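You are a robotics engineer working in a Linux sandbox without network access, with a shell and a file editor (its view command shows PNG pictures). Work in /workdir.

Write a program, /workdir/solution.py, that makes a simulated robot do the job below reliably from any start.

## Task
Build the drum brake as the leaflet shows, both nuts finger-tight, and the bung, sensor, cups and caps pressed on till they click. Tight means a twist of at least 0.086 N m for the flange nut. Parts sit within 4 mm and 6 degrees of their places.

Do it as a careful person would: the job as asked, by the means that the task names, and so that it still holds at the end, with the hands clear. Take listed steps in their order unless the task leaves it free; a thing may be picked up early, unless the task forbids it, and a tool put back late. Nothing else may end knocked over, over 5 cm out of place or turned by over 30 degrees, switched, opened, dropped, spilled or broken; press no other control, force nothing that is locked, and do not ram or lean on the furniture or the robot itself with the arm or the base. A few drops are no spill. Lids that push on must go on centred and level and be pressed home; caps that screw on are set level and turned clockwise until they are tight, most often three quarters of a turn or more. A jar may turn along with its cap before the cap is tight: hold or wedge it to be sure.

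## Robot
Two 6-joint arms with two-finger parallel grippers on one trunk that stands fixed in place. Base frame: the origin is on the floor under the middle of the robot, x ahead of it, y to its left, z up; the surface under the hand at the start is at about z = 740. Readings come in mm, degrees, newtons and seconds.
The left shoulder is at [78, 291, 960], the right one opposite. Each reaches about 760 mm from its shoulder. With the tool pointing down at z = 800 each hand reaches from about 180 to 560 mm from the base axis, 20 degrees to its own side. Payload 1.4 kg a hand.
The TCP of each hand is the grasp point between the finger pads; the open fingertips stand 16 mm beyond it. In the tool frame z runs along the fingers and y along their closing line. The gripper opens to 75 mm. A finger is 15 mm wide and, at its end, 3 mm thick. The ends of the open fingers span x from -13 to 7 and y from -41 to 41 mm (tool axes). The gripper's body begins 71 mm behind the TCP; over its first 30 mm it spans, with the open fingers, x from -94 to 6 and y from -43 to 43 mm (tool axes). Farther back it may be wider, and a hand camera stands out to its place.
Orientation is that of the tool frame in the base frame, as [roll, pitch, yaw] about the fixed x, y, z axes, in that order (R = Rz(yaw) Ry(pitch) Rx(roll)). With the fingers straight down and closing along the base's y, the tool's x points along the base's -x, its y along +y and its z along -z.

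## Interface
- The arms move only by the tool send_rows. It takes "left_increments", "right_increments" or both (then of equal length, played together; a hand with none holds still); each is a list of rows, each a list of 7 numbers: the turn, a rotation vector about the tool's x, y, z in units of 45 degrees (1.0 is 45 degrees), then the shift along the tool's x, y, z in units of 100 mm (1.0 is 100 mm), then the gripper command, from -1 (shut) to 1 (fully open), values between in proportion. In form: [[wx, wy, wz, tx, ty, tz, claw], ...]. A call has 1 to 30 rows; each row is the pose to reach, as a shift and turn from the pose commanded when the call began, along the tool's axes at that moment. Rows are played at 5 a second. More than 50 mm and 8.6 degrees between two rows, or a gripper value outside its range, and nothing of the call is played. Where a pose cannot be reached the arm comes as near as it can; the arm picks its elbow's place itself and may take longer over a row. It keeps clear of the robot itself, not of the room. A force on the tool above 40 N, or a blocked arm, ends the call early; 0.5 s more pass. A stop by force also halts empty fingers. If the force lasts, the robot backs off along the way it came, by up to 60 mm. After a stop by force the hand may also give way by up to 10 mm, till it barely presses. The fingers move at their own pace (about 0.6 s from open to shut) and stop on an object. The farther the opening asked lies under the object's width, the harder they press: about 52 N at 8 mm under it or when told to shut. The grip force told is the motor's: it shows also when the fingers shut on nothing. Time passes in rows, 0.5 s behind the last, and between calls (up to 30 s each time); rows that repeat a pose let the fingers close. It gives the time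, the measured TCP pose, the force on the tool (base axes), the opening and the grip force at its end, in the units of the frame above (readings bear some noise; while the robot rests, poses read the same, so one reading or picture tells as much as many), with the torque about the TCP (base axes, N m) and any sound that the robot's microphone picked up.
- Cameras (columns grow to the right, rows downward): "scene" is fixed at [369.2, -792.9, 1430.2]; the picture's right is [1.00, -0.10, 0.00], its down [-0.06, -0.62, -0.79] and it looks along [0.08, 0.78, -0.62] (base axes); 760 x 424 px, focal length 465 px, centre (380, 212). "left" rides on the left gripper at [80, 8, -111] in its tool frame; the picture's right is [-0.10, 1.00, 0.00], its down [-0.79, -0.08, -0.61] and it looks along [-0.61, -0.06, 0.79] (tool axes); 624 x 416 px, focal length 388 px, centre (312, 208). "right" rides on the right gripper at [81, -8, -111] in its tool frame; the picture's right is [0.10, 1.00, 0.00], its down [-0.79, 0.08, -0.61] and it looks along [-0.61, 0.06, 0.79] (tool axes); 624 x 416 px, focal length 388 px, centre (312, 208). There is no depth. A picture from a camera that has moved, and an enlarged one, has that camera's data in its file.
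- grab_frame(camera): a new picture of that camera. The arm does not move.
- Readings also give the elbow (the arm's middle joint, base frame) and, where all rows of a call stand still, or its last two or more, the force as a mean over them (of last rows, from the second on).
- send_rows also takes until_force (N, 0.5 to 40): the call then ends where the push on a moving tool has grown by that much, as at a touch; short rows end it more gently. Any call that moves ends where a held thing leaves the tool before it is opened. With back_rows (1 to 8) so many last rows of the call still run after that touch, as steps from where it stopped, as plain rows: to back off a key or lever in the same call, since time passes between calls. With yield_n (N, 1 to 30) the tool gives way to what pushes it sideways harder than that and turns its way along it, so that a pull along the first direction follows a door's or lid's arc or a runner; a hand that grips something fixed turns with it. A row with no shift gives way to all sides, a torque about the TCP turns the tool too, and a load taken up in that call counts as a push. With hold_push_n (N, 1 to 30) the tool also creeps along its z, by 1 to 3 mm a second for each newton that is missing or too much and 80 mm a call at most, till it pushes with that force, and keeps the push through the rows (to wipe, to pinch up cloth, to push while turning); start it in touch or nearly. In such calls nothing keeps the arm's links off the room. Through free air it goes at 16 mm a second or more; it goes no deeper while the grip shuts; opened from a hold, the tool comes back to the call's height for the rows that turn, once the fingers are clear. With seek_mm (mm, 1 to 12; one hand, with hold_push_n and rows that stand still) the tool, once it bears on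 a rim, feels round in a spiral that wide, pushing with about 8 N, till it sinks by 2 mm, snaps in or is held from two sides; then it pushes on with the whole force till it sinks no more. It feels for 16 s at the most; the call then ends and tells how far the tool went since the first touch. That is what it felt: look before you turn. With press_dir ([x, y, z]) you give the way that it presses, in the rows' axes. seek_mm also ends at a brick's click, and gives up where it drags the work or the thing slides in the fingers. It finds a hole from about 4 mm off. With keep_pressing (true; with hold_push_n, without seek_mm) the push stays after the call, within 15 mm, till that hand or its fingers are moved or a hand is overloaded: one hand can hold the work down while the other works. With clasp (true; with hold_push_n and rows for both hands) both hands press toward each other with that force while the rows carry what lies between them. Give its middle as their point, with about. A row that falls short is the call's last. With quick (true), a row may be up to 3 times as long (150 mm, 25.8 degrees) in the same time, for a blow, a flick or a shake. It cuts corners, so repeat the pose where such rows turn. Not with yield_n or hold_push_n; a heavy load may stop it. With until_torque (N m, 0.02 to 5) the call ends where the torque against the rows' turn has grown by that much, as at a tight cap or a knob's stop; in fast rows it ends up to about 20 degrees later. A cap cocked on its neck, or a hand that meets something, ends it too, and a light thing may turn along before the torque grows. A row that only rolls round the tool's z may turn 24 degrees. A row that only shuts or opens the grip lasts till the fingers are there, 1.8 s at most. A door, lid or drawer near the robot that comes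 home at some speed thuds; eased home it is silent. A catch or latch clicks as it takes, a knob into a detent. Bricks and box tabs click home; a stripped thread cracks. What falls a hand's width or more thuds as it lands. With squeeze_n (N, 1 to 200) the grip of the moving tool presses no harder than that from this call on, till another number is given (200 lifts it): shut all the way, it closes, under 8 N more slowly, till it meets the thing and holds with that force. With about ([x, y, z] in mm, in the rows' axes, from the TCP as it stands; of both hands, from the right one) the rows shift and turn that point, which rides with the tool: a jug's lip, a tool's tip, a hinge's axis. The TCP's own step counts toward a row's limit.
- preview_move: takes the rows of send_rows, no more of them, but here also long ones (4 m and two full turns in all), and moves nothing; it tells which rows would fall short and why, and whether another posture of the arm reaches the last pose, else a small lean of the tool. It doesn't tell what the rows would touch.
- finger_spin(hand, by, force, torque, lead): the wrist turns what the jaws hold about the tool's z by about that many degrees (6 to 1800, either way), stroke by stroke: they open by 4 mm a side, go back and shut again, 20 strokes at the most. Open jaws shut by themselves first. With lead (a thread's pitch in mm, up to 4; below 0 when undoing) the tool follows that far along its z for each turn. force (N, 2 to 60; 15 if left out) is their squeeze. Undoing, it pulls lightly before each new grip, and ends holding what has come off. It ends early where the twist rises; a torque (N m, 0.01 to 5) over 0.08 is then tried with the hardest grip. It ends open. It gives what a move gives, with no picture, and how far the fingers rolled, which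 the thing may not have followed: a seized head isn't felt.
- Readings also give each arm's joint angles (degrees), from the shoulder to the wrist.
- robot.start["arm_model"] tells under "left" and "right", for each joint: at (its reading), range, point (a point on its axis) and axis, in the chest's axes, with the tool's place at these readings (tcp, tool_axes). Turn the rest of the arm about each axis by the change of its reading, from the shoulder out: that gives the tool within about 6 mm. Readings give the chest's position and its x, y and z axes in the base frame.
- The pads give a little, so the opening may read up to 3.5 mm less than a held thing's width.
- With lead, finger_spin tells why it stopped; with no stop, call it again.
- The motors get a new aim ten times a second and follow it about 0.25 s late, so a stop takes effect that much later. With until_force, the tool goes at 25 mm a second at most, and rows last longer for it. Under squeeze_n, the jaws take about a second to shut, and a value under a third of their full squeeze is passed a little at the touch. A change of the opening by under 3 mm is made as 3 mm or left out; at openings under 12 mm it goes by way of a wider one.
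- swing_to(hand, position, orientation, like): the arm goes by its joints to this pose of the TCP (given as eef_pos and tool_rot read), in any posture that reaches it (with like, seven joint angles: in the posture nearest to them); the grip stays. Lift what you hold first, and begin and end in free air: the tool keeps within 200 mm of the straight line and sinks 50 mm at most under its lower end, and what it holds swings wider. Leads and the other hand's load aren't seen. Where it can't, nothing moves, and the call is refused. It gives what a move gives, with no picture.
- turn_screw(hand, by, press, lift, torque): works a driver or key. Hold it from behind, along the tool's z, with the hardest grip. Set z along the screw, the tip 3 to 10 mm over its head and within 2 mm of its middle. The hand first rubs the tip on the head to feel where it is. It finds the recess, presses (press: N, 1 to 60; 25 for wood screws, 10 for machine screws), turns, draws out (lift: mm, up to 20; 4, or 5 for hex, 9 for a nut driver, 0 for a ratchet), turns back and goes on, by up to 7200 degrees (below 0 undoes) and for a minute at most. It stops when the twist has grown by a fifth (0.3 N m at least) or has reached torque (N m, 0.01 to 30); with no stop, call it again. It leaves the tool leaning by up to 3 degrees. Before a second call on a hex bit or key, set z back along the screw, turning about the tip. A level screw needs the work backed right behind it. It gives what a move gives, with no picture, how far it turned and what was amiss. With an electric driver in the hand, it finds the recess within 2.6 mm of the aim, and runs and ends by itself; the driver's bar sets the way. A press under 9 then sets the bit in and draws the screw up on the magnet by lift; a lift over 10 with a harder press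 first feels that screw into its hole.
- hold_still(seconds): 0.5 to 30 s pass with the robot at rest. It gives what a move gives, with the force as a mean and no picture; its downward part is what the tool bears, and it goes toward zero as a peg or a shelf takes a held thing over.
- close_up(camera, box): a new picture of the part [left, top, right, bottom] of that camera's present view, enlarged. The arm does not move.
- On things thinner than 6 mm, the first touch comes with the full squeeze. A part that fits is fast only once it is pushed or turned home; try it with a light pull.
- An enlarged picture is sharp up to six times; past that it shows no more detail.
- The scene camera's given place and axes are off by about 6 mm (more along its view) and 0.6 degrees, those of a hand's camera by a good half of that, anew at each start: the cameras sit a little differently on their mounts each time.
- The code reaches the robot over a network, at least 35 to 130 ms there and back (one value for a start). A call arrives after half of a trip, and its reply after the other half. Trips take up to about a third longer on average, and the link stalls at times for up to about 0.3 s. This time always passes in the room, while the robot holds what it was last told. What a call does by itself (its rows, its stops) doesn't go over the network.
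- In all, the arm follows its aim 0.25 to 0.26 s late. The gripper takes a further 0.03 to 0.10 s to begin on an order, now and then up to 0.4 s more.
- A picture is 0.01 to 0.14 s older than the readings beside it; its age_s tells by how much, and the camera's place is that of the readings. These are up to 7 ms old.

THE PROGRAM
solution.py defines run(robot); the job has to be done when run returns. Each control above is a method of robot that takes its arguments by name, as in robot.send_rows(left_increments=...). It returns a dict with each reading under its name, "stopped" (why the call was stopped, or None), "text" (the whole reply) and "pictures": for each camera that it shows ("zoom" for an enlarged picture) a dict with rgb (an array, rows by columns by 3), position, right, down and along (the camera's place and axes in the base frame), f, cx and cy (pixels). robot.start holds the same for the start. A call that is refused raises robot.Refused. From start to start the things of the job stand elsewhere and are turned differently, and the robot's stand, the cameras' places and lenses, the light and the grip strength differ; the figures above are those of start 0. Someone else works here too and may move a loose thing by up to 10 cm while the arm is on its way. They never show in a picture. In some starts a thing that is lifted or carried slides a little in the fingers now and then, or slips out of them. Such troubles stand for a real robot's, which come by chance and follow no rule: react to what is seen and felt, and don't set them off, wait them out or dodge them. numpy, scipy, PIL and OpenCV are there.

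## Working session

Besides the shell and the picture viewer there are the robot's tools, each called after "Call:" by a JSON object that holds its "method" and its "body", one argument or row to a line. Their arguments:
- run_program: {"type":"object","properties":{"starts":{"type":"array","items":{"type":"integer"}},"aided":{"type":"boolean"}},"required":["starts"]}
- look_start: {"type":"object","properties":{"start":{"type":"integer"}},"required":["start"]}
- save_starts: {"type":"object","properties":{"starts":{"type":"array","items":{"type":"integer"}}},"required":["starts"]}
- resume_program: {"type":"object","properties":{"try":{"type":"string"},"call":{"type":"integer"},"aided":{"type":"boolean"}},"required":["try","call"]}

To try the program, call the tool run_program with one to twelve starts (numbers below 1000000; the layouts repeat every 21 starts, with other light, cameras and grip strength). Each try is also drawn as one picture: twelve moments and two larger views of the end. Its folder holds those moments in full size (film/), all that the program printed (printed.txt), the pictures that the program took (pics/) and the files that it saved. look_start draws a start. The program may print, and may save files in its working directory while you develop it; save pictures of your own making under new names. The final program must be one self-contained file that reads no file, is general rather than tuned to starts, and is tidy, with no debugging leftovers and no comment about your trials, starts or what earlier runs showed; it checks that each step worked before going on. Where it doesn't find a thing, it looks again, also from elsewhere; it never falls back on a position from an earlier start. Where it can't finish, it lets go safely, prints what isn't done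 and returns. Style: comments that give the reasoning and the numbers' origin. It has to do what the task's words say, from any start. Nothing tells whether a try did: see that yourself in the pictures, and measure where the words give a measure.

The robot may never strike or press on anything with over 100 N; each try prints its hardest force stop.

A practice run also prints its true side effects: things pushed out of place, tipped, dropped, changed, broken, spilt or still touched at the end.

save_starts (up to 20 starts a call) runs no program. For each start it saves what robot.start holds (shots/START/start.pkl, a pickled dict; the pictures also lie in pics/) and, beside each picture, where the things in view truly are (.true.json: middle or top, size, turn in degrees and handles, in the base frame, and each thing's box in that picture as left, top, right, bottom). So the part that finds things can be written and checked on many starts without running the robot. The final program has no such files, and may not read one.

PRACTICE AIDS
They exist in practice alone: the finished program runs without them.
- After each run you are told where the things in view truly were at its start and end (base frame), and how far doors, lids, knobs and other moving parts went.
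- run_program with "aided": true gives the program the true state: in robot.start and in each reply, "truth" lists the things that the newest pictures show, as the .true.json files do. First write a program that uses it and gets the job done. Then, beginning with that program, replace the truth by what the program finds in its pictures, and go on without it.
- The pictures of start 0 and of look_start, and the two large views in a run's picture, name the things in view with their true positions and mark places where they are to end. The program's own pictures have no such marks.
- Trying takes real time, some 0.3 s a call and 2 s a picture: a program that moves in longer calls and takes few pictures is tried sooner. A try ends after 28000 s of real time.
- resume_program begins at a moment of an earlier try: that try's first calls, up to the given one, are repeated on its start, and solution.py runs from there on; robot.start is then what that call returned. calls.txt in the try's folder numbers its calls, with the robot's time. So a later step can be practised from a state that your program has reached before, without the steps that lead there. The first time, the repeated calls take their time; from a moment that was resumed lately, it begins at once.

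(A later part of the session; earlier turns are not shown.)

```bash
cd /workdir/dev/src; cat 40_arm.py 50_scene.py
```

```text
# ---------------------------------------------------------------- what is believed, and how surely

class Belief:
    """One Kalman filter for the errors of both arms and of all things, which keep their estimates themselves."""

    def __init__(self):
        self.cov, self.members = np.zeros((0, 0)), []

    def join(self, member, cov):
        """Takes a member in and tells its rows."""
        self.members.append(member)
        self.cov = block_diag(self.cov, cov)
        return slice(len(self.cov) - len(cov), len(self.cov))

    def widen(self, rows, slope):
        """A slope by some rows as one by all of them."""
        full = np.zeros((len(slope), len(self.cov)))
        full[:, rows] = slope
        return full

    def learn(self, slope, step, before, after):
        """Passes on that a quantity with this slope has moved by a step, and its covariance from before to after."""
        gain = np.linalg.solve(before, slope @ self.cov).T
        for member in self.members:
            member.correct(gain[member.rows] @ step)
        self.cov -= gain @ (before - after) @ gain.T
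        self.cov = (self.cov + self.cov.T) / 2

    def tie(self, rows, slope, noise):
        """From now on these rows' error is what the slope makes of the present errors, plus noise."""
        self.cov[rows] = slope @ self.cov
        self.cov[:, rows] = self.cov @ slope.T
        self.cov[rows, rows] += noise


# ---------------------------------------------------------------- the arms
# The links' sizes come from robot.start["arm_model"] and from readings at many poses. Each arm turns about an upright
# axis; shoulder, elbow and wrist pitch work in that plane; then the wrist leans sideways and rolls.

AXES = dict(left=np.array([60.0, 300.0, 960.0]), right=np.array([60.0, -300.0, 960.0]))
UPPER_ARM, FOREARM, WRIST_LINK, SHOULDER_OUT = 264.0, 252.3, 74.0, 20.0
WRIST_TO_TOOL = turn(y=180) @ shift(44.3, 0, 166.3)
STRETCH = 511.0          # from shoulder to wrist; a straighter elbow no longer follows well
ROW_SHIFT, ROW_TURN = 42.0, 7.5   # a little under what one row may do
# The first joint's link trails its motor by this much, as pictures of the plate showed, and the others' by less.
BACKLASH = np.array([0.14, 0.04, 0.0, 0.0, 0.0, 0.0])


def stance_of(side, pose):
    """A tool pose as the arm's azimuth, its wrist's distance out from and up from the shoulder, tilt, lean and roll."""
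    wrist = pose @ inv(WRIST_TO_TOOL)
    x, y, z = wrist[:3, 3] - AXES[side]
    azimuth = np.degrees(np.arctan2(y, x))
    rot = turn(z=-azimuth) @ wrist
    tilt = -np.arctan2(rot[0, 2], rot[2, 2])
    return np.array([azimuth, np.hypot(x, y) - SHOULDER_OUT - WRIST_LINK * np.sin(tilt), z + WRIST_LINK * np.cos(tilt),
                     *np.degrees([tilt, np.arcsin(-rot[1, 2]), np.arctan2(rot[1, 0], rot[1, 1])])])


def pose_of(side, stance):
    azimuth, out, up, tilt, sideways, roll = stance
    return (shift(*AXES[side]) @ turn(z=azimuth) @ shift(SHOULDER_OUT + out, 0, up) @ turn(y=-tilt)
            @ shift(z=-WRIST_LINK) @ turn(x=sideways) @ turn(z=roll) @ WRIST_TO_TOOL)


def joints_of(stance):
    azimuth, out, up, tilt, sideways, roll = stance
    bend = np.arccos(np.clip((out ** 2 + up ** 2 - UPPER_ARM ** 2 - FOREARM ** 2) / (2 * UPPER_ARM * FOREARM), -1, 0.9995))
    shoulder = np.arctan2(out, up) - np.arctan2(FOREARM * np.sin(bend), UPPER_ARM + FOREARM * np.cos(bend))
    shoulder, bend = np.degrees([shoulder, bend])
    return np.array([azimuth, shoulder, bend, 180 - tilt - shoulder - bend, sideways, roll])


def stance_at(joints):
    azimuth, shoulder, bend, pitch, sideways, roll = joints
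    angles, links = np.radians([shoulder, shoulder + bend]), np.array([UPPER_ARM, FOREARM])
    return np.array([azimuth, links @ np.sin(angles), links @ np.cos(angles), 180 - shoulder - bend - pitch, sideways, roll])


def between(first, last, step=ROW_SHIFT):
    """Poses along the straight way from one pose to another."""
    way, spin = last[:3, 3] - first[:3, 3], to_twist(inv(first) @ last)[3:]
    count = int(max(norm(way) / step, norm(spin) / ROW_TURN)) + 1
    return [shift(*way * share) @ first @ turn(*spin * share) for share in np.arange(1, count + 1) / count]


class Arm:
    """One arm. Its true joints are the readings plus slowly changing offsets plus the play of the moment."""

    def __init__(self, robot, side, belief):
        self.robot, self.side, self.belief = robot, side, belief
        self.offset, self.play, self.bend = np.zeros(6), np.zeros(6), np.eye(4)
        # The task tells of 2 to 6 degrees at the hand; pictures of the plate put nearly all of it in the wrist.
        self.rows = belief.join(self, block_diag(spread(0.4, 1.0, 1.4, 2.5, 2, 3), spread(0.1, *[0.05] * 5),
                                                 spread(2, 1.5, 5, 0.3, 0.6, 0.3)))
        self.read(robot.start)
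        self.command, self.claw, self.load = self.reading, 1.0, None
        data = robot.start["pictures"][side]
        camera = shift(*data["position"])
        camera[:3, :3] = Rotation.from_matrix(np.c_[data["right"], data["down"], data["along"]]).as_matrix()
        self.mount = inv(self.reading) @ camera
        self.calibrate(Picture(data, None))

    def correct(self, change):
        self.offset, self.play = self.offset + change[:6], self.play + change[6:12]
        self.bend = self.bend @ from_twist(change[12:])

    def read(self, reply):
        self.reading = shift(*reply[self.side + "_eef_pos"])
        self.reading[:3, :3] = Rotation.from_euler("xyz", reply[self.side + "_tool_rot"], degrees=True).as_matrix()
        self.joints = joints_of(stance_of(self.side, self.reading))
        self.width, self.force = reply[self.side + "_width"], np.array(reply[self.side + "_force"])

    def follow(self, reply):
        """Takes a reply's readings in. Whatever has moved is less sure than before."""
        before, was = self.joints, self.reading
        self.read(reply)
        moved, far = self.joints - before, norm(self.reading[:3, 3] - was[:3, 3])
        far += 3 * norm(to_twist(inv(was) @ self.reading)[3:])
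        kept = np.exp(-far / 6)
        self.play = np.clip(self.play * np.where(BACKLASH > 0, 1, kept) - moved * (BACKLASH > 0),
                            -np.maximum(BACKLASH, np.abs(self.play)), np.maximum(BACKLASH, np.abs(self.play)))
        noise = block_diag(spread(0.03, 0.05, 0.05, 0.1, 0.1, 0.1) * far / 200,
                           spread(0.05, 0.03, 0.04, 0.08, 0.08, 0.1) * (1 - kept ** 2), np.zeros((6, 6)))
        self.belief.tie(self.rows, self.belief.widen(self.rows, np.diag([1] * 6 + [kept] * 6 + [1] * 6)), noise)

    def tool_at(self, joints):
        return pose_of(self.side, stance_at(joints + self.offset + self.play)) @ self.bend

    @property
    def tool(self):
        """The tool's true pose, as far as it is known."""
        return self.tool_at(self.joints)

    @property
    def camera(self):
        return self.tool @ self.mount

    def slope(self):
        """How the tool's true pose changes with the filter's errors."""
        back = inv(self.tool)
        by_joint = np.array([to_twist(back @ self.tool_at(self.joints + step)) / 0.01 for step in 0.01 * np.eye(6)]).T
        return self.belief.widen(self.rows, np.c_[by_joint, by_joint, np.eye(6)])

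    def stance_for(self, goal):
        """The stance that will be read when the tool truly is at the goal; longer than the arm if that is too far."""
        stance = stance_of(self.side, goal @ inv(self.bend))
        joints = joints_of(stance)
        return stance + stance_at(joints - self.offset) - stance_at(joints)

    def strain(self, goal):
        """How awkward a true pose is for the arm: small in the middle of its ranges, infinite beyond them."""
        stance = self.stance_for(goal)
        _, _, bend, pitch, sideways, roll = joints_of(stance)
        stretch = norm(stance[1:3])
        # The wrist pitches to 88 degrees from a line that is 14 degrees off the forearm's, and rolls to 118.
        if stretch > STRETCH or bend > 140 or abs(pitch - 14) > 82 or abs(sideways) > 70 or abs(roll) > 112:
            return np.inf
        return (max(stretch - 470, 0) / 25) ** 2 + (roll / 90) ** 2 + (sideways / 40) ** 2

    def send(self, commands, **options):
        """Plays commanded poses. Tells the last reply, with "stopped" set if a row was out of reach, too."""
        for first in range(0, len(commands), 30):
            steps = [to_twist(inv(self.command) @ pose) for pose in commands[first:first + 30]]
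            rows = [[float(value) for value in (*step[3:] / 45, *step[:3] / 100, self.claw)] for step in steps]
            reply = self.robot.send_rows(**{self.side + "_increments": rows}, **options)
            self.follow(reply)
            if not reply["stopped"] and "out of reach" in reply["text"]:
                reply["stopped"] = "out of reach"
            # After a stop, or after creeping to a force, the robot's aim is about where the tool is.
            self.command = self.reading if reply["stopped"] or "hold_push_n" in options else commands[first:first + 30][-1]
            if reply["stopped"]:
                break
        return reply

    def open_to(self, width, **options):
        self.claw = float(np.clip(width / 37.5 - 1, -1, 1))
        return self.send([self.command], **options)

    def glide(self, goal, step=ROW_SHIFT, **options):
        """Goes straight to a true pose, as a step from the present aim, so that the present sag is made up for."""
        joints = joints_of(self.stance_for(goal))
        way = joints - self.joints - self.play
        joints = self.joints + way + (BACKLASH * np.sign(way) + self.play) * np.minimum(np.abs(way) / 0.05, 1) * (BACKLASH > 0)
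        wanted = pose_of(self.side, stance_at(joints))
        aim = shift(*(wanted[:3, 3] - self.reading[:3, 3])) @ self.command
        aim[:3, :3] = wanted[:3, :3] @ self.reading[:3, :3].T @ self.command[:3, :3]
        return self.send(between(self.command, aim, step), **options)

    def settle(self, goal, within=0.4):
        """Nudges the tool to a true pose: the joints' friction leaves it a millimetre or two off after any one move."""
        for _ in range(6):
            aim = goal.copy()
            if norm(to_twist(inv(self.tool) @ goal)[3:]) < 0.6:
                aim[:3, :3] = self.tool[:3, :3]
                if norm(goal[:3, 3] - self.tool[:3, 3]) < within:
                    break
            self.glide(aim)

    def travel(self, goal, clear=FLOOR + 55):
        """Goes up, over and down to a true pose, with the hand and its load above the given height on the way over."""
        body = np.r_[hand_shape(75).corners, apply(self.load.pose, self.load.kind.shape.corners) if self.load else np.zeros((0, 3))]

        def raised(stance):
            stance = stance + (0, 0, max(clear - apply(pose_of(self.side, stance), body)[:, 2].min(), 0), 0, 0, 0)
            stance[1] = min(stance[1], np.sqrt(max(STRETCH ** 2 - stance[2] ** 2, 0)))
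            return stance

        def drawn_in(stance):
            return stance - (0, max(norm(pose_of(self.side, stance)[:2, 3] - AXES[self.side][:2]) - 550, 0), 0, 0, 0, 0)

        first, last = stance_of(self.side, self.command), self.stance_for(goal)
        corners = [raised(first), raised(last)]
        # The leaflet stands behind the plate: a wide swing keeps well inside of it.
        if abs(first[0] - last[0]) > 8:
            corners[1:1] = [drawn_in(stance) for stance in corners]
        way = [raised(a + (b - a) * share) for a, b in zip(corners, corners[1:])
               for share in np.linspace(0, 1, 2 + int(np.abs((b - a) / (3, 36, 36, 5, 6, 6)).max()))]
        commands = [self.command]
        # Repeated poses keep the arm, which follows a quarter of a second late, from cutting the two corners.
        for stance in way[:1] + way + way[-1:] + [last]:
            commands += between(commands[-1], pose_of(self.side, stance))
        return self.send(commands[1:])

    def picture(self, box=None):
        reply = (self.robot.grab_frame(camera=self.side) if box is None
                 else self.robot.close_up(camera=self.side, box=[float(edge) for edge in box]))
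        return Picture(next(iter(reply["pictures"].values())), self.white)

    def picture_of(self, points):
        """A picture that is enlarged round these points, but not beyond the detail that the shapes are true to."""
        pixels, size = self.lens.project(apply(inv(self.camera), points)), self.lens.size
        low, high = np.clip(pixels.min(0) - 20, 0, size), np.clip(pixels.max(0) + 20, 0, size)
        half = size / 2 * max(((high - low) / size).max(), 0.4)
        middle = np.clip((low + high) / 2, half, size - half)
        return self.picture([*middle - half, *middle + half] if half[0] < 0.4 * size[0] else None)

    def hand(self):
        """The hand as its camera sees it."""
        return hand_shape(round(self.width, 1)).at(inv(self.mount))

    def calibrate(self, picture):
        """Finds the camera's true place from the open fingers, and its colour cast from the table."""
        colours = picture.rgb[picture.covered(self.hand()) == 0]
        bright = colours.sum(1, dtype=int)
        self.white = picture.white = np.median(colours[bright > 0.8 * np.percentile(bright, 90)], 0)
        self.lens = picture
        cov = carry(self.mount) @ spread(3, 3, 3, 0.35, 0.35, 0.35) @ carry(self.mount).T
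        fit = fit_shape(picture, hand_shape(round(self.width, 1)), inv(self.mount), cov)
        if fit and fit.quality > 0.5:
            self.mount = inv(fit.pose)


# ---------------------------------------------------------------- the things on the table

NEAR_EDGE = 270.0   # the table begins a little beyond this x
LEAFLET = 145.0     # the leaflet's foot is at least this far behind the plate's middle


class Thing:
    """One thing. Its pose is in the base frame, or in the tool's frame while a hand holds it."""

    def __init__(self, belief, kind):
        self.belief, self.kind, self.pose = belief, kind, np.eye(4)
        self.holder = self.seat = None
        self.rows = belief.join(self, np.eye(6))

    def restart(self, pose, *sigmas):
        """Forgets what was known. The sigmas are along and about the axes that the pose is given in."""
        self.pose, rot = pose, block_diag(pose[:3, :3], pose[:3, :3])
        self.belief.tie(self.rows, np.zeros((6, len(self.belief.cov))), rot.T @ spread(*sigmas) @ rot)

    def correct(self, change):
        self.pose = self.pose @ from_twist(change)

    @property
    def place(self):
        return self.holder.tool @ self.pose if self.holder else self.pose

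    @property
    def middle(self):
        return apply(self.place, self.kind.middle)

    def slope(self):
        """How its place changes with the filter's errors."""
        own = self.belief.widen(self.rows, np.eye(6))
        return own + carry(inv(self.pose)) @ self.holder.slope() if self.holder else own

    def doubt(self, *sigmas):
        """Allows for its having moved, along and about its own axes."""
        self.belief.cov[self.rows, self.rows] += spread(*sigmas)


@dataclass
class Sighting:
    kind: Kind
    place: np.ndarray
    score: float
    view: int     # tells the pictures apart

    @property
    def middle(self):
        return apply(self.place, self.kind.middle)


class Scene:
    """Finds the things and keeps track of them."""

    def __init__(self, robot):
        self.belief, self.things, self.plate, self.views = Belief(), [], None, 0
        self.arms = [Arm(robot, side, self.belief) for side in AXES]

    def add(self, kind, pose, *sigmas):
        self.things.append(Thing(self.belief, kind))
        self.things[-1].restart(pose, *sigmas)
        return self.things[-1]

    def around(self, arm, middle, size, *but):
        """All that may hide, or lie behind, something at this place, in the camera's frame."""
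        back, shape = inv(arm.camera), arm.hand()
        aim = apply(back, middle)
        for thing in self.things:
            other = apply(back, thing.middle)
            reach = size / norm(aim) + thing.kind.size / norm(other)
            if thing not in but and norm(unit(other) - unit(aim)) < 1.2 * reach:
                shape += thing.kind.shape.plain().at(back @ thing.place)
        return shape

    def measure(self, arm, picture, thing, least=0.4):
        """Fits a thing to a picture and, if it is there, learns from that. Tells the fit, or None if it is out of sight."""
        pose, size = inv(arm.camera) @ thing.place, norm(thing.kind.shape.corners - thing.kind.shape.corners.mean(0)).mean()
        slope = thing.slope() - carry(inv(thing.place) @ arm.tool) @ arm.slope()
        # The model and the picture's blur put an outline off by a little, which tells most on the distance.
        ray = pose[:3, 3] @ pose[:3, :3]
        blurred = 0.06 + 0.2 * norm(ray) / picture.focal
        noise = spread(*[0.08] * 3, *[0.1 + np.degrees(blurred / size)] * 3)
        noise[:3, :3] += np.outer(ray, ray) * (blurred / size) ** 2
        before = slope @ self.belief.cov @ slope.T + noise
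        fit = fit_shape(picture, thing.kind.shape, pose, before, self.around(arm, thing.middle, 1.3 * size, thing))
        if fit and fit.quality > least:
            self.belief.learn(slope, to_twist(inv(pose) @ fit.pose), before, np.linalg.inv(np.linalg.inv(before) + fit.information))
        return fit

    def look(self, arm, things, points=None):
        """Measures things in one picture, which is enlarged round the points, if there are any."""
        picture = arm.picture() if points is None else arm.picture_of(points)
        return [self.measure(arm, picture, thing) for thing in things]

    def viewpoint(self, arm, point, distance, tilt=-15, sideways=0, roll=0, beyond=0.3):
        """A pose from which the camera sees a point just beyond the fingertips, as steeply as the arm can."""
        ahead = apply(arm.mount, distance * unit(np.array([0, -beyond, 1])))
        x, y, _ = point - AXES[arm.side]
        for tilt in range(tilt, 56, 5):
            goal = (shift(*point) @ turn(z=np.degrees(np.arctan2(y, x))) @ turn(y=-tilt) @ turn(x=sideways)
                    @ turn(z=roll) @ turn(y=180) @ shift(*-ahead))
            if arm.strain(goal) < 3:
                return goal
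        return None

    def park(self, arm):
        """Draws an arm back to its own side, clear of the other one and of the table."""
        x, y, _ = AXES[arm.side]
        arm.travel(shift(x + 230, 1.25 * y, TABLE + 190) @ turn(z=0.06 * y) @ turn(y=180))

    def find_plate(self, arm, picture):
        """Looks for the round plate, then for its turn. It stands level at a known height."""
        hidden = picture.covered(arm.hand())
        wanted = (hidden == 0) & (self.on_table(arm, picture)[..., 0] > NEAR_EDGE)
        for place in propose(picture, arm.camera, DISH, shift(z=FLOOR), "table", wanted, hidden, 1):
            fits = [fit_shape(picture, PLATE.shape, inv(arm.camera) @ shift(*place[:3, 3]) @ turn(z=yaw),
                              spread(4, 4, 8, 2.5, 2.5, 8), arm.hand()) for yaw in range(0, 360, 20)]
            fit = max(filter(None, fits), key=lambda fit: fit.quality, default=None)
            if fit and fit.quality > 0.45:
                place = arm.camera @ fit.pose
                self.plate = self.add(PLATE, shift(*place[:2, 3], FLOOR) @ turn(z=heading(place)), 20, 20, 0.3, 0.05, 0.05, 4)

    def on_table(self, arm, picture):
        """Where each pixel's ray meets the table; nowhere, if it is too flat."""
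        rays = unit(picture.rays(np.dstack(np.meshgrid(*map(np.arange, picture.size))))) @ arm.camera[:3, :3].T
        return np.where(rays[..., 2:] < -0.45, arm.camera[:3, 3] + rays * (TABLE - arm.camera[2, 3]) / rays[..., 2:], -np.inf)

    def search(self, arm, picture, wishes):
        """Sightings of parts, for wishes of (kind, angle it is tipped by, ground it lies on)."""
        camera, sightings = arm.camera, []
        hidden = cv2.dilate(picture.covered(arm.hand()), np.ones((5, 5), np.uint8))
        points = self.on_table(arm, picture)
        wanted = (points[..., 0] > NEAR_EDGE) & (hidden + picture.covered(PLATE.shape.at(inv(camera) @ self.plate.pose)) == 0)
        # The leaflet stands behind the plate and shows all parts, but none in strong colours at its true size.
        behind = (points[..., 0] > self.plate.pose[0, 3] + LEAFLET) & (np.abs(points[..., 1] - self.plate.pose[1, 3]) < 330)
        for kind, tipped, ground in wishes:
            rest = kind.rest(tipped, RAILS if ground == "tray" else TABLE)
            allowed = wanted & ~behind if kind.paint in ("metal", "grey", "brown") else wanted
            for place in propose(picture, camera, kind, rest, ground, allowed, hidden, len(kind.seats) + 1 + (kind.paint == "metal")):
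                others = self.around(arm, apply(place, kind.middle), kind.size, *[t for t in self.things if t is not self.plate])
                fit = fit_shape(picture, kind.shape, inv(camera) @ place, spread(1, 1, 1.5, 0.7, 0.7, 1.5), others, ground)
                edges = fit and Edges(picture, kind.shape, fit.pose, others, 200, ground)
                if edges and len(edges) > 12:
                    found = camera @ fit.pose @ inv(rest)
                    sightings.append(Sighting(kind, shift(*found[:2, 3]) @ turn(z=heading(found)) @ rest,
                                              edges.agreement(picture, fit.pose[None], 1.0, 200)[0], self.views))
        self.views += 1
        return sightings


def choose(sightings, counts):
    """The best sightings that don't get in each other's way, so many of each kind at most."""
    def worth(one):
        """A true thing shows at the same place from elsewhere, too."""
        again = [other.score for other in sightings
                 if other.kind is one.kind and other.view != one.view and norm(other.middle - one.middle) < 12]
        return one.score + 0.15 * max(again, default=0)

    chosen = []
    for one in sorted(sightings, key=worth, reverse=True):
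        rivals = [other for other in chosen if TRAY not in (one.kind, other.kind) and one.kind.in_tray == other.kind.in_tray]
        free = all(norm(other.middle - one.middle) > (12 if other.view == one.view else 20) and not
                   (one.kind.size > 60 < other.kind.size and one.kind.paint == other.kind.paint and norm(other.middle - one.middle) < 50)
                   for other in rivals)
        if free and one.score > 0.35 and sum(other.kind is one.kind for other in chosen) < counts.get(one.kind, 0):
            chosen.append(one)
    return chosen
```

```bash
cd /workdir/dev/src; cat 60_plan.py 70_job.py; cd ..; cat mk.sh dv.py rec.py opt.py ov.py build.py
```

```text
# ---------------------------------------------------------------- choosing a grasp

FINGER_SIDE = np.array([(x, 0, z) for z, x in np.r_[FINGER[:, (0, 1)], FINGER[::-1, (0, 2)]]])
# The gripper's body and the camera on its bracket, as the scene camera shows them, with a little to spare.
HAND_BOXES = [np.array([(x, y, z) for x in xs for y in (-half, half) for z in zs], float)
              for xs, half, zs in (((-98, 12), 69, (-94, -53)), ((-48, 101), 22, (-144, -107)), ((-85, 0), 45, (-240, -90)))]


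@lru_cache(maxsize=None)
def hand_pieces(shut, opened):
    """Convex hulls round the half of the hand at y > 0, while it opens from one width to another."""
    fingers = [np.concatenate([FINGER_RINGS[some].reshape(-1, 3) + (0, width / 2, 0) for width in (shut, opened)])
               for some in (slice(3, 6), slice(2, 4), slice(0, 3))]
    return [(points, np.unique(ConvexHull(points).equations.round(6), axis=0)) for points in fingers + HAND_BOXES]


def clearance(tool, points, shut, opened):
    """The gap between the hand and the table or the points. Heights are known best, so 2 mm less of it will do there."""
    points = apply(inv(tool), points - 2 * UP)
    points[:, 1] = np.abs(points[:, 1])
    gap = 6.0
    for corners, planes in hand_pieces(shut, opened):
        near = points[((points > corners.min(0) - gap) & (points < corners.max(0) + gap)).all(1)]
        lowest = apply(tool, np.r_[corners, corners * (1, -1, 1)])[:, 2].min()
        gap = min(gap, lowest - TABLE + 2, (near @ planes[:, :3].T + planes[:, 3]).max(1).min(initial=gap))
    return gap


@dataclass
class Grasp:
    grip: Grip
    tool: np.ndarray   # in the part's frame
    cost: float

    @property
    def opening(self):
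        return min(max(self.grip.width + 8, 14), 75)   # under 12 mm, the fingers would go by way of a wider opening


@lru_cache(maxsize=None)
def grasps_of(kind):
    """Each grip from both sides, with the tool tilted about the closing line: so the arm reaches much farther."""
    grasps = []
    for grip in kind.grips:
        for tilt in range(-44, 61, 4):
            tilted = turn(y=180 - tilt)
            a = apply(tilted, FINGER_SIDE)
            b, height = np.roll(a, -1, 0), a[:, 2].min() + grip.sink
            cut = (a[:, 2] > height) != (b[:, 2] > height)
            ends = a[cut, 0] + (height - a[cut, 2]) / (b - a)[cut, 2] * (b - a)[cut, 0]
            middle = np.clip(ends.mean(), a[a[:, 2].argmin(), 0] - 5, a[a[:, 2].argmin(), 0] + 5)
            # A tilted finger may also stop short of the part's middle, to stay clear of what is behind it.
            for side, swing, short in product((0, 180) if kind.symmetry == 1 else (0,), grip.swings, (0, 4) if tilt > 30 else (0,)):
                tool = (shift(*grip.point) @ turn(z=grip.yaw + side) @ turn(x=swing)
                        @ shift(-middle - short, 0, -height) @ tilted)
                grasps.append(Grasp(grip, tool, grip.cost + (tilt / 35) ** 2 + (swing / 20) ** 2 + short / 2))
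    return grasps


@dataclass
class Plan:
    cost: float
    arm: Arm
    grasp: Grasp
    first: np.ndarray   # the turns of the part's frame that the grasp goes with, where it lies and where it is to go
    last: np.ndarray
    slide: np.ndarray   # the way out from under the plate's rim


class Site:
    """One end of a part's way, with what is near it."""

    def __init__(self, scene, thing, place):
        self.place, self.kind = place, thing.kind
        middle = apply(place, thing.kind.middle)
        points = np.concatenate([apply(other.place, other.kind.shape.cloud) for other in scene.things if other is not thing])
        self.points = points[norm(points[:, :2] - middle[:2]) < 150 + thing.kind.size]
        self.own = apply(place, thing.kind.shape.cloud)
        self.slides = [np.zeros(3)]
        if self.own[:, 2].min() < RAILS - 3:
            away = (middle - scene.plate.pose[:3, 3]) * (1, 1, 0)
            self.slides = [slide for slide in np.outer((0, 8, 16, 28, 45), unit(away))
                           if norm((self.own + slide - scene.plate.pose[:3, 3])[:, :2]).min() > 116]

    def options(self, arm, grasp):
        """The turns under which the arm can take this grasp here, the easiest first: (strain, turn)."""
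        found = []
        for turned in self.kind.turns():
            tool = self.place @ turned @ grasp.tool
            # A tipped round part is taken with the closing line level.
            if lean(self.place) % 180 < 1 or abs(tool[2, 1]) < 0.05:
                found.append((arm.strain(tool), turned))
        return sorted((one for one in found if one[0] < np.inf), key=lambda one: one[0])

    def best(self, options, grasp):
        """The cheapest of these options that leaves room for the hand on its way in and out: (cost, turn, slide)."""
        best = np.inf, None, None
        for strain, turned in options:
            tool = self.place @ turned @ grasp.tool
            if strain >= best[0] or clearance(tool, self.own, grasp.opening, grasp.opening + 0.1) < 2:
                continue
            here = clearance(tool, self.points, grasp.grip.width + 2, grasp.opening)
            for slide in self.slides if here > 1.5 else ():
                gap = min(here, *(clearance(shift(*slide + lift * UP) @ tool, self.points, grasp.grip.width + 2, grasp.opening)
                                  for lift in (1, 10, 22, 36)))
                cost = strain + norm(slide) / 20 + max(4.5 - gap, 0) ** 2 / 2
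                if gap > 1.5 and cost < best[0]:
                    best = cost, turned, slide
                if gap >= here:
                    break
        return best


def plan_move(scene, thing, first, last, upright=False):
    """The best plan to take a thing from one place to another with one grasp, or None. The tool may have to be upright."""
    sites, tries = [Site(scene, thing, place) for place in (first, last)], []
    for arm in scene.arms:
        for grasp in grasps_of(thing.kind):
            if upright and lean(grasp.tool) < 179:
                continue
            picks = sites[0].options(arm, grasp)
            puts = picks and sites[1].options(arm, grasp)
            if puts:
                tries.append((grasp.cost + picks[0][0] + puts[0][0], arm, grasp, picks, puts))
    best = None
    for least, arm, grasp, picks, puts in sorted(tries, key=lambda one: one[0]):
        if best and least >= best.cost:
            break
        put = sites[1].best(puts, grasp)
        pick = sites[0].best(picks, grasp) if put[0] < np.inf else put
        cost = grasp.cost + pick[0] + put[0]
        if cost < (best.cost if best else np.inf):
            best = Plan(cost, arm, grasp, pick[1], put[1], pick[2])
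    return best


# ---------------------------------------------------------------- the job

def wish(kind):
    return kind, 0, "tray" if kind.in_tray else "table"


class Job:
    def __init__(self, robot):
        self.robot, self.scene = robot, Scene(robot)
        self.arm = self.scene.arms[1]

    def use(self, arm):
        """Only one arm works at a time."""
        if arm is not self.arm:
            self.scene.park(self.arm)
        self.arm = arm

    def survey(self):
        scene, sightings = self.scene, []
        counts = {kind: len(kind.seats) or 1 for kind in STEPS + [TRAY]}
        for arm, side in zip(scene.arms, (1, -1)):
            self.use(arm)
            # The plate from three sides tells the arm's errors.
            for distance, tilt, sideways, roll in ((330, 0, 0, 0), (270, -10, 0, 50), (270, 15, 15, -40)):
                middle = scene.plate.pose[:3, 3] if scene.plate else np.array([520, 20, FLOOR])
                arm.travel(scene.viewpoint(arm, middle, distance, tilt, side * sideways, side * roll, 0.17))
                picture = arm.picture()
                if not scene.plate:
                    scene.find_plate(arm, picture)
                if scene.plate:
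                    scene.measure(arm, picture, scene.plate)
            for x, y in ((380, 40), (345, 250), (430, 250), (515, 250), (600, 250)):
                arm.travel(scene.viewpoint(arm, np.array([x, 20 + side * y, TABLE]), 290))
                picture = arm.picture()
                scene.measure(arm, picture, scene.plate)
                sure = [one.kind for one in choose(sightings, counts) if one.score > 0.68]
                kinds = [kind for kind in counts if sure.count(kind) < counts[kind]]
                sightings += scene.search(arm, picture, [wish(kind) for kind in kinds if kind not in (NUT, CUP)]
                                          + [(SENSOR, 90, "table")] * (SENSOR in kinds))
                faint = [wish(kind) for kind in kinds if kind in (NUT, GREEN, CUP)]
                for box in ([0, 0, 330, 220], [294, 0, 624, 220]) if faint else ():
                    sightings += scene.search(arm, arm.picture(box), faint)
        for one in choose(sightings, counts):
            scene.add(one.kind, one.place, 4, 4, 0.3, 0.2, 0.2, 3)

    def carriers(self, kind, seat):
        """The seated parts whose pins it goes onto, each with its pin's place in the plate's frame."""
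        return [(thing, np.array([x, y, seat[2] + kind.travel])) for carrier, x, y in kind.pegs
                for thing in self.scene.things if thing.kind is carrier and norm(np.subtract((x, y), seat[:2])) < kind.size]

    def seat_of(self, kind, seat):
        """Where a part belongs: as in the leaflet, but following the pins that it goes onto."""
        plate, pose = self.scene.plate.pose, shift(*seat)
        pins = [(pin, apply(inv(plate) @ thing.pose, pin - thing.seat)) for thing, pin in self.carriers(kind, seat)]
        if pins:
            drawn, found = (np.array(points) * (1, 1, 0) for points in zip(*pins))
            yaw = np.degrees(np.angle(complex(*(found[-1] - found[0])[:2]) * complex(*(drawn[-1] - drawn[0])[:2]).conjugate()))
            pose = shift(*found.mean(0)) @ turn(z=yaw) @ shift(*-drawn.mean(0)) @ pose
        return plate @ pose

    def pick(self, thing, plan):
        scene, arm, grasp = self.scene, plan.arm, plan.grasp

        def goal(lift, slide=1):
            return shift(*plan.slide * slide + lift * UP) @ thing.pose @ plan.first @ grasp.tool

        def corners():
            return apply(thing.place, thing.kind.shape.corners)

        self.use(arm)
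        arm.claw = min((grasp.opening + 6) / 37.5 - 1, 1)
        arm.travel(goal(55))
        fit, = scene.look(arm, [thing], corners())
        if not fit or fit.quality < 0.5:
            return False
        arm.claw = grasp.opening / 37.5 - 1
        above = corners()[:, 2].max() + 4 - apply(goal(0), FINGER_SIDE)[:, 2].min()
        arm.glide(goal(above))
        scene.look(arm, [thing], corners())
        arm.settle(goal(above), 0.8)
        arm.glide(goal(1), 10)
        if plan.slide.any():
            arm.glide(goal(0.5, 0), 10)
        arm.settle(goal(0, 0), 0.8)
        arm.open_to(0)
        if not -4.5 < arm.width - grasp.grip.width < 2:
            arm.open_to(grasp.opening)
            arm.glide(goal(1))
            return False
        # The fingers have pushed it into line; along them it is where it was seen.
        point = grasp.grip.point
        held = apply(inv(arm.tool) @ thing.pose @ plan.first, point) * (1, 0, 1)
        thing.restart(shift(*held - apply(inv(grasp.tool), point)) @ inv(grasp.tool), 1, 0.3, 1, 0.7, 1, 0.7)
        thing.holder, arm.load = arm, thing
        start = arm.tool
        if plan.slide.any():
            arm.glide(shift(*plan.slide + 2 * UP) @ start, 10)
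        arm.glide(shift(*plan.slide + 40 * UP) @ start, 20)
        fit, = scene.look(arm, [thing], corners())
        return bool(fit and fit.quality > 0.45)

    def release(self, thing, plan):
        arm, place = plan.arm, thing.place
        self.scene.belief.tie(thing.rows, thing.slope(), spread(0.5, 0.5, 1.5, 1, 1, 1))
        thing.pose, thing.holder, arm.load = shift(z=-thing.kind.drop) @ place, None, None
        arm.open_to(plan.grasp.opening)
        arm.glide(shift(z=45) @ arm.tool, 15)

    def put(self, thing, plan, seat):
        scene, arm, kind = self.scene, plan.arm, thing.kind
        carriers = list(dict.fromkeys(thing for thing, _ in self.carriers(kind, seat)))

        def goal(lift):
            return shift(z=lift) @ self.seat_of(kind, seat) @ plan.last @ inv(thing.pose)

        def corners():
            return np.concatenate([apply(place, kind.shape.corners) for place in (thing.place, self.seat_of(kind, seat))])

        def height():
            return apply(inv(self.seat_of(kind, seat)), thing.middle)[2] - kind.middle[2]

        arm.travel(goal(kind.travel + 14))
        scene.look(arm, [scene.plate, *carriers, thing])
        arm.settle(goal(kind.travel + 3), 0.8)
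        for _ in range(3):
            scene.look(arm, [scene.plate, *carriers, thing], corners())
            if norm((goal(0) - arm.tool)[:2, 3]) < 0.45:
                break
            arm.settle(goal(kind.travel + 3))
        arm.glide(goal(max(kind.travel - 6, kind.drop - 1)), 3)
        if height() > kind.travel - 2.5:
            down = (-UP @ arm.command[:3, :3]).tolist()
            arm.send([arm.command] * 3, hold_push_n=6, seek_mm=3, press_dir=down)
        arm.glide(goal(kind.drop - 1), 5)
        if kind.clicks:
            arm.send([arm.command] * 12, hold_push_n=30, press_dir=(-UP @ arm.command[:3, :3]).tolist())
        scene.look(arm, [scene.plate, thing], corners())
        self.release(thing, plan)
        scene.look(arm, [scene.plate, thing], corners())
        thing.pose = thing.pose @ inv(plan.last)
        thing.belief.tie(thing.rows, thing.belief.widen(thing.rows, carry(plan.last)), np.zeros((6, 6)))
        thing.seat = seat
        return True

    def fit_part(self, kind, seat):
        for thing in [thing for thing in self.scene.things if thing.kind is kind and not thing.seat]:
            plan = plan_move(self.scene, thing, thing.pose, shift(z=kind.drop) @ self.seat_of(kind, seat), kind is NUT)
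            if plan and self.pick(thing, plan):
                return self.put(thing, plan, seat)
        return False
#!/bin/bash
# mk.sh LAST [RESUME_FILE]
cd /workdir/dev; echo "LAST=$1; RESUME='$2'" > opt.py; python3 build.py rec.py opt.py dv.py $3; python3 -m pyflakes ../solution.py 2>/dev/null | head
# ---- dev tail: logging, overlays, checkpoints
import os as _os, io as _io, sys as _sys
np.set_printoptions(suppress=True,precision=1,linewidth=220,floatmode='fixed')
_log=open('log.txt','w')
def L(*a): print(*a,file=_log,flush=True)
_KINDS={k.name:k for k in STEPS+[TRAY,PLATE,DISH]}
class _P(_pk.Pickler):
    def persistent_id(s,o):
        if isinstance(o,Kind): return 'K'+o.name
        if isinstance(o,Rec): return 'R'
        if isinstance(o,type) and globals().get(o.__name__) is o and o.__module__==__name__: return 'C'+o.__name__
class _U(_pk.Unpickler):
    def persistent_load(s,i): return _G['robot'] if i=='R' else globals()[i[1:]] if i[0]=='C' else _KINDS[i[1:]]
_G={}
def ckpt(job,step):
    for a in job.scene.arms: a.lens.layers={}
    with open('ck_%03d.pkl'%_G['robot'].n,'wb') as f: _P(f).dump((job,step))
    L('#### ckpt call',_G['robot'].n,'step',step,'t',_G['robot'].t,'cpu %.0f'%_time.process_time())
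def _wrap(cls,name,after=None,before=None):
    f=getattr(cls,name)
    def g(s,*a,**k):
        b=before(s,*a,**k) if before else None
        r=f(s,*a,**k)
        if after: after(s,r,b,*a,**k)
        return r
    setattr(cls,name,g)
def _meas(s,fit,b,arm,pic,thing,*a,**k):
    d=to_twist(inv(b[0])@inv(arm.camera)@thing.place); d[:3]=thing.place[:3,:3]@d[:3]
    L('    see',thing.kind.name[:10],'none' if not fit else 'q%.2f n%d'%(fit.quality,fit.length),'moved',d)
    if not hasattr(pic,'img'): pic.img=(255*(pic.rgb/255.)**.7).astype(np.uint8); pic.num=_G['robot'].n
    if fit:
        for x,y in np.round(Edges(pic,thing.kind.shape,fit.pose,b[1],350).pixels).astype(int): pic.img[y,x]=(0,255,255) if thing.kind is PLATE else (255,0,255)
    cv2.imwrite('o_%04d.jpg'%pic.num,pic.img[...,::-1],[1,92])
_wrap(Scene,'measure',_meas,lambda s,arm,pic,thing,*a,**k:(inv(arm.camera)@thing.place,s.around(arm,thing.middle,thing.kind.size,thing)))
def _sent(s,r,b,*a,**k):
    extra=[l for l in r['text'].split('\n') if not l.startswith(('left','right','chest','time_s','truth')) and l.strip()]
    _G['last']='f%s w%.1f'%(s.force,s.width)+(' STOP '+str(r['stopped']) if r['stopped'] else '')+(' '+str({x:y for x,y in k.items() if x!='press_dir'}) if k else '')+(' TEXT '+' | '.join(extra)[:300] if extra else '')
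    if not _G.get('in'): L(_G['robot'].n,' send',s.side[0],s.tool[:3,3],_G['last'])
_wrap(Arm,'send',_sent)
def _in(s,*a,**k): _G['in']=1; return s.tool
def _went(name):
    def after(s,r,b,goal,*a,**k):
        _G['in']=0; L(_G['robot'].n,'',name,s.side[0],'by',goal[:3,3]-b[:3,3],'miss',s.tool[:3,3]-goal[:3,3],'%.1f'%norm(to_twist(inv(goal)@s.tool)[3:]),'lag',s.command[:3,3]-s.reading[:3,3],_G['last'])
    return after
_wrap(Arm,'glide',_went('glide'),_in); _wrap(Arm,'travel',_went('travel'),_in)
_pm=plan_move
def plan_move(scene,thing,first,last,*a,**k):
    p=_pm(scene,thing,first,last,*a,**k)
    L('plan',thing.kind.name,first[:3,3],'%.0f'%heading(first),'NONE' if not p else '%s cost %.1f lean %.0f w%.0f slide %.0f'%(p.arm.side,p.cost,180-lean(p.grasp.tool),p.grasp.grip.width,norm(p.slide)),'' if not p else (stance_of(p.arm.side,first@p.first@p.grasp.tool)[3:],stance_of(p.arm.side,last@p.last@p.grasp.tool)[3:]))
    return p
def status(job):
    for t in job.scene.things:
        if t.seat: L('  seated',t.kind.name,to_twist(inv(job.scene.plate.pose@shift(*t.seat))@t.pose))
def run(robot):
    robot=_G['robot']=Rec(robot)
    if RESUME:
        job,first=_U(open(RESUME,'rb')).load(); robot.n=int(RESUME.split('_')[-1][:-4]); job.robot=robot
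    else:
        job,first=Job(robot),0; job.survey()
        for t in job.scene.things: L(t.kind.name,t.middle,'%.0f %.0f'%(heading(t.pose),lean(t.pose)))
    todo=[(k,s) for k in STEPS for s in k.seats]
    for i in range(first,LAST):
        ckpt(job,i); L('=====',i,todo[i][0].name)
        try: ok=job.fit_part(*todo[i])
        except Exception:
            import traceback; L(traceback.format_exc()); print(traceback.format_exc()[-600:]); break
        t=[t for t in job.scene.things if t.seat==todo[i][1] and t.kind is todo[i][0]]
        L('=====',ok,[to_twist(inv(job.scene.plate.pose@shift(*x.seat))@x.pose) for x in t])
        if not ok: print('failed',i,todo[i][0].name); break
    else: ckpt(job,LAST)
import pickle as _pk, time as _time
class Rec:
    """dev only: records every reply"""
    def __init__(s,robot):
        s.robot=robot; s.start=robot.start; s.Refused=robot.Refused; s.n=0; s.t=0; s.f=open('rec.pkl','wb'); s.put('start',{},robot.start)
    def put(s,name,kw,r):
        r=dict(r)
        if r.get('pictures'): r['pictures']={k:dict(p,rgb=cv2.imencode('.png',p['rgb'])[1].tobytes()) for k,p in r['pictures'].items()}
        _pk.dump((name,kw,r),s.f); s.f.flush()
    def __getattr__(s,name):
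        def call(**kw):
            r=getattr(s.robot,name)(**kw); s.n+=1; s.last=r; s.t=r.get("time_s",s.t); s.put(name,kw,r); return r
        return call
LAST=4; RESUME=''
import sys,glob,cv2,u
d=glob.glob('/workdir/runs/%03d_start%s'%(int(sys.argv[1]),sys.argv[2]))[0]
ims=[cv2.imread(d+'/o_%04d.jpg'%int(n))[...,::-1] for n in sys.argv[3:]]
u.mont(ims,'a',2 if len(ims)<=4 else 3,1 if len(ims)<=4 else .75,sys.argv[3:])
"""build.py [tail.py]  -> solution.py (src/*.py + optional dev tail)"""
import glob,sys
text=''.join(open(f).read() for f in sorted(glob.glob('/workdir/dev/src/*.py')))
open('/workdir/dev/sol.py','w').write(text)
if len(sys.argv)>1:
    if sys.argv[1]!='final':
        for t in sys.argv[1:]: text+='\n\n'+open('/workdir/dev/'+t).read()
    open('/workdir/solution.py','w').write(text)
print(len(text.split('\n')),'lines')
```

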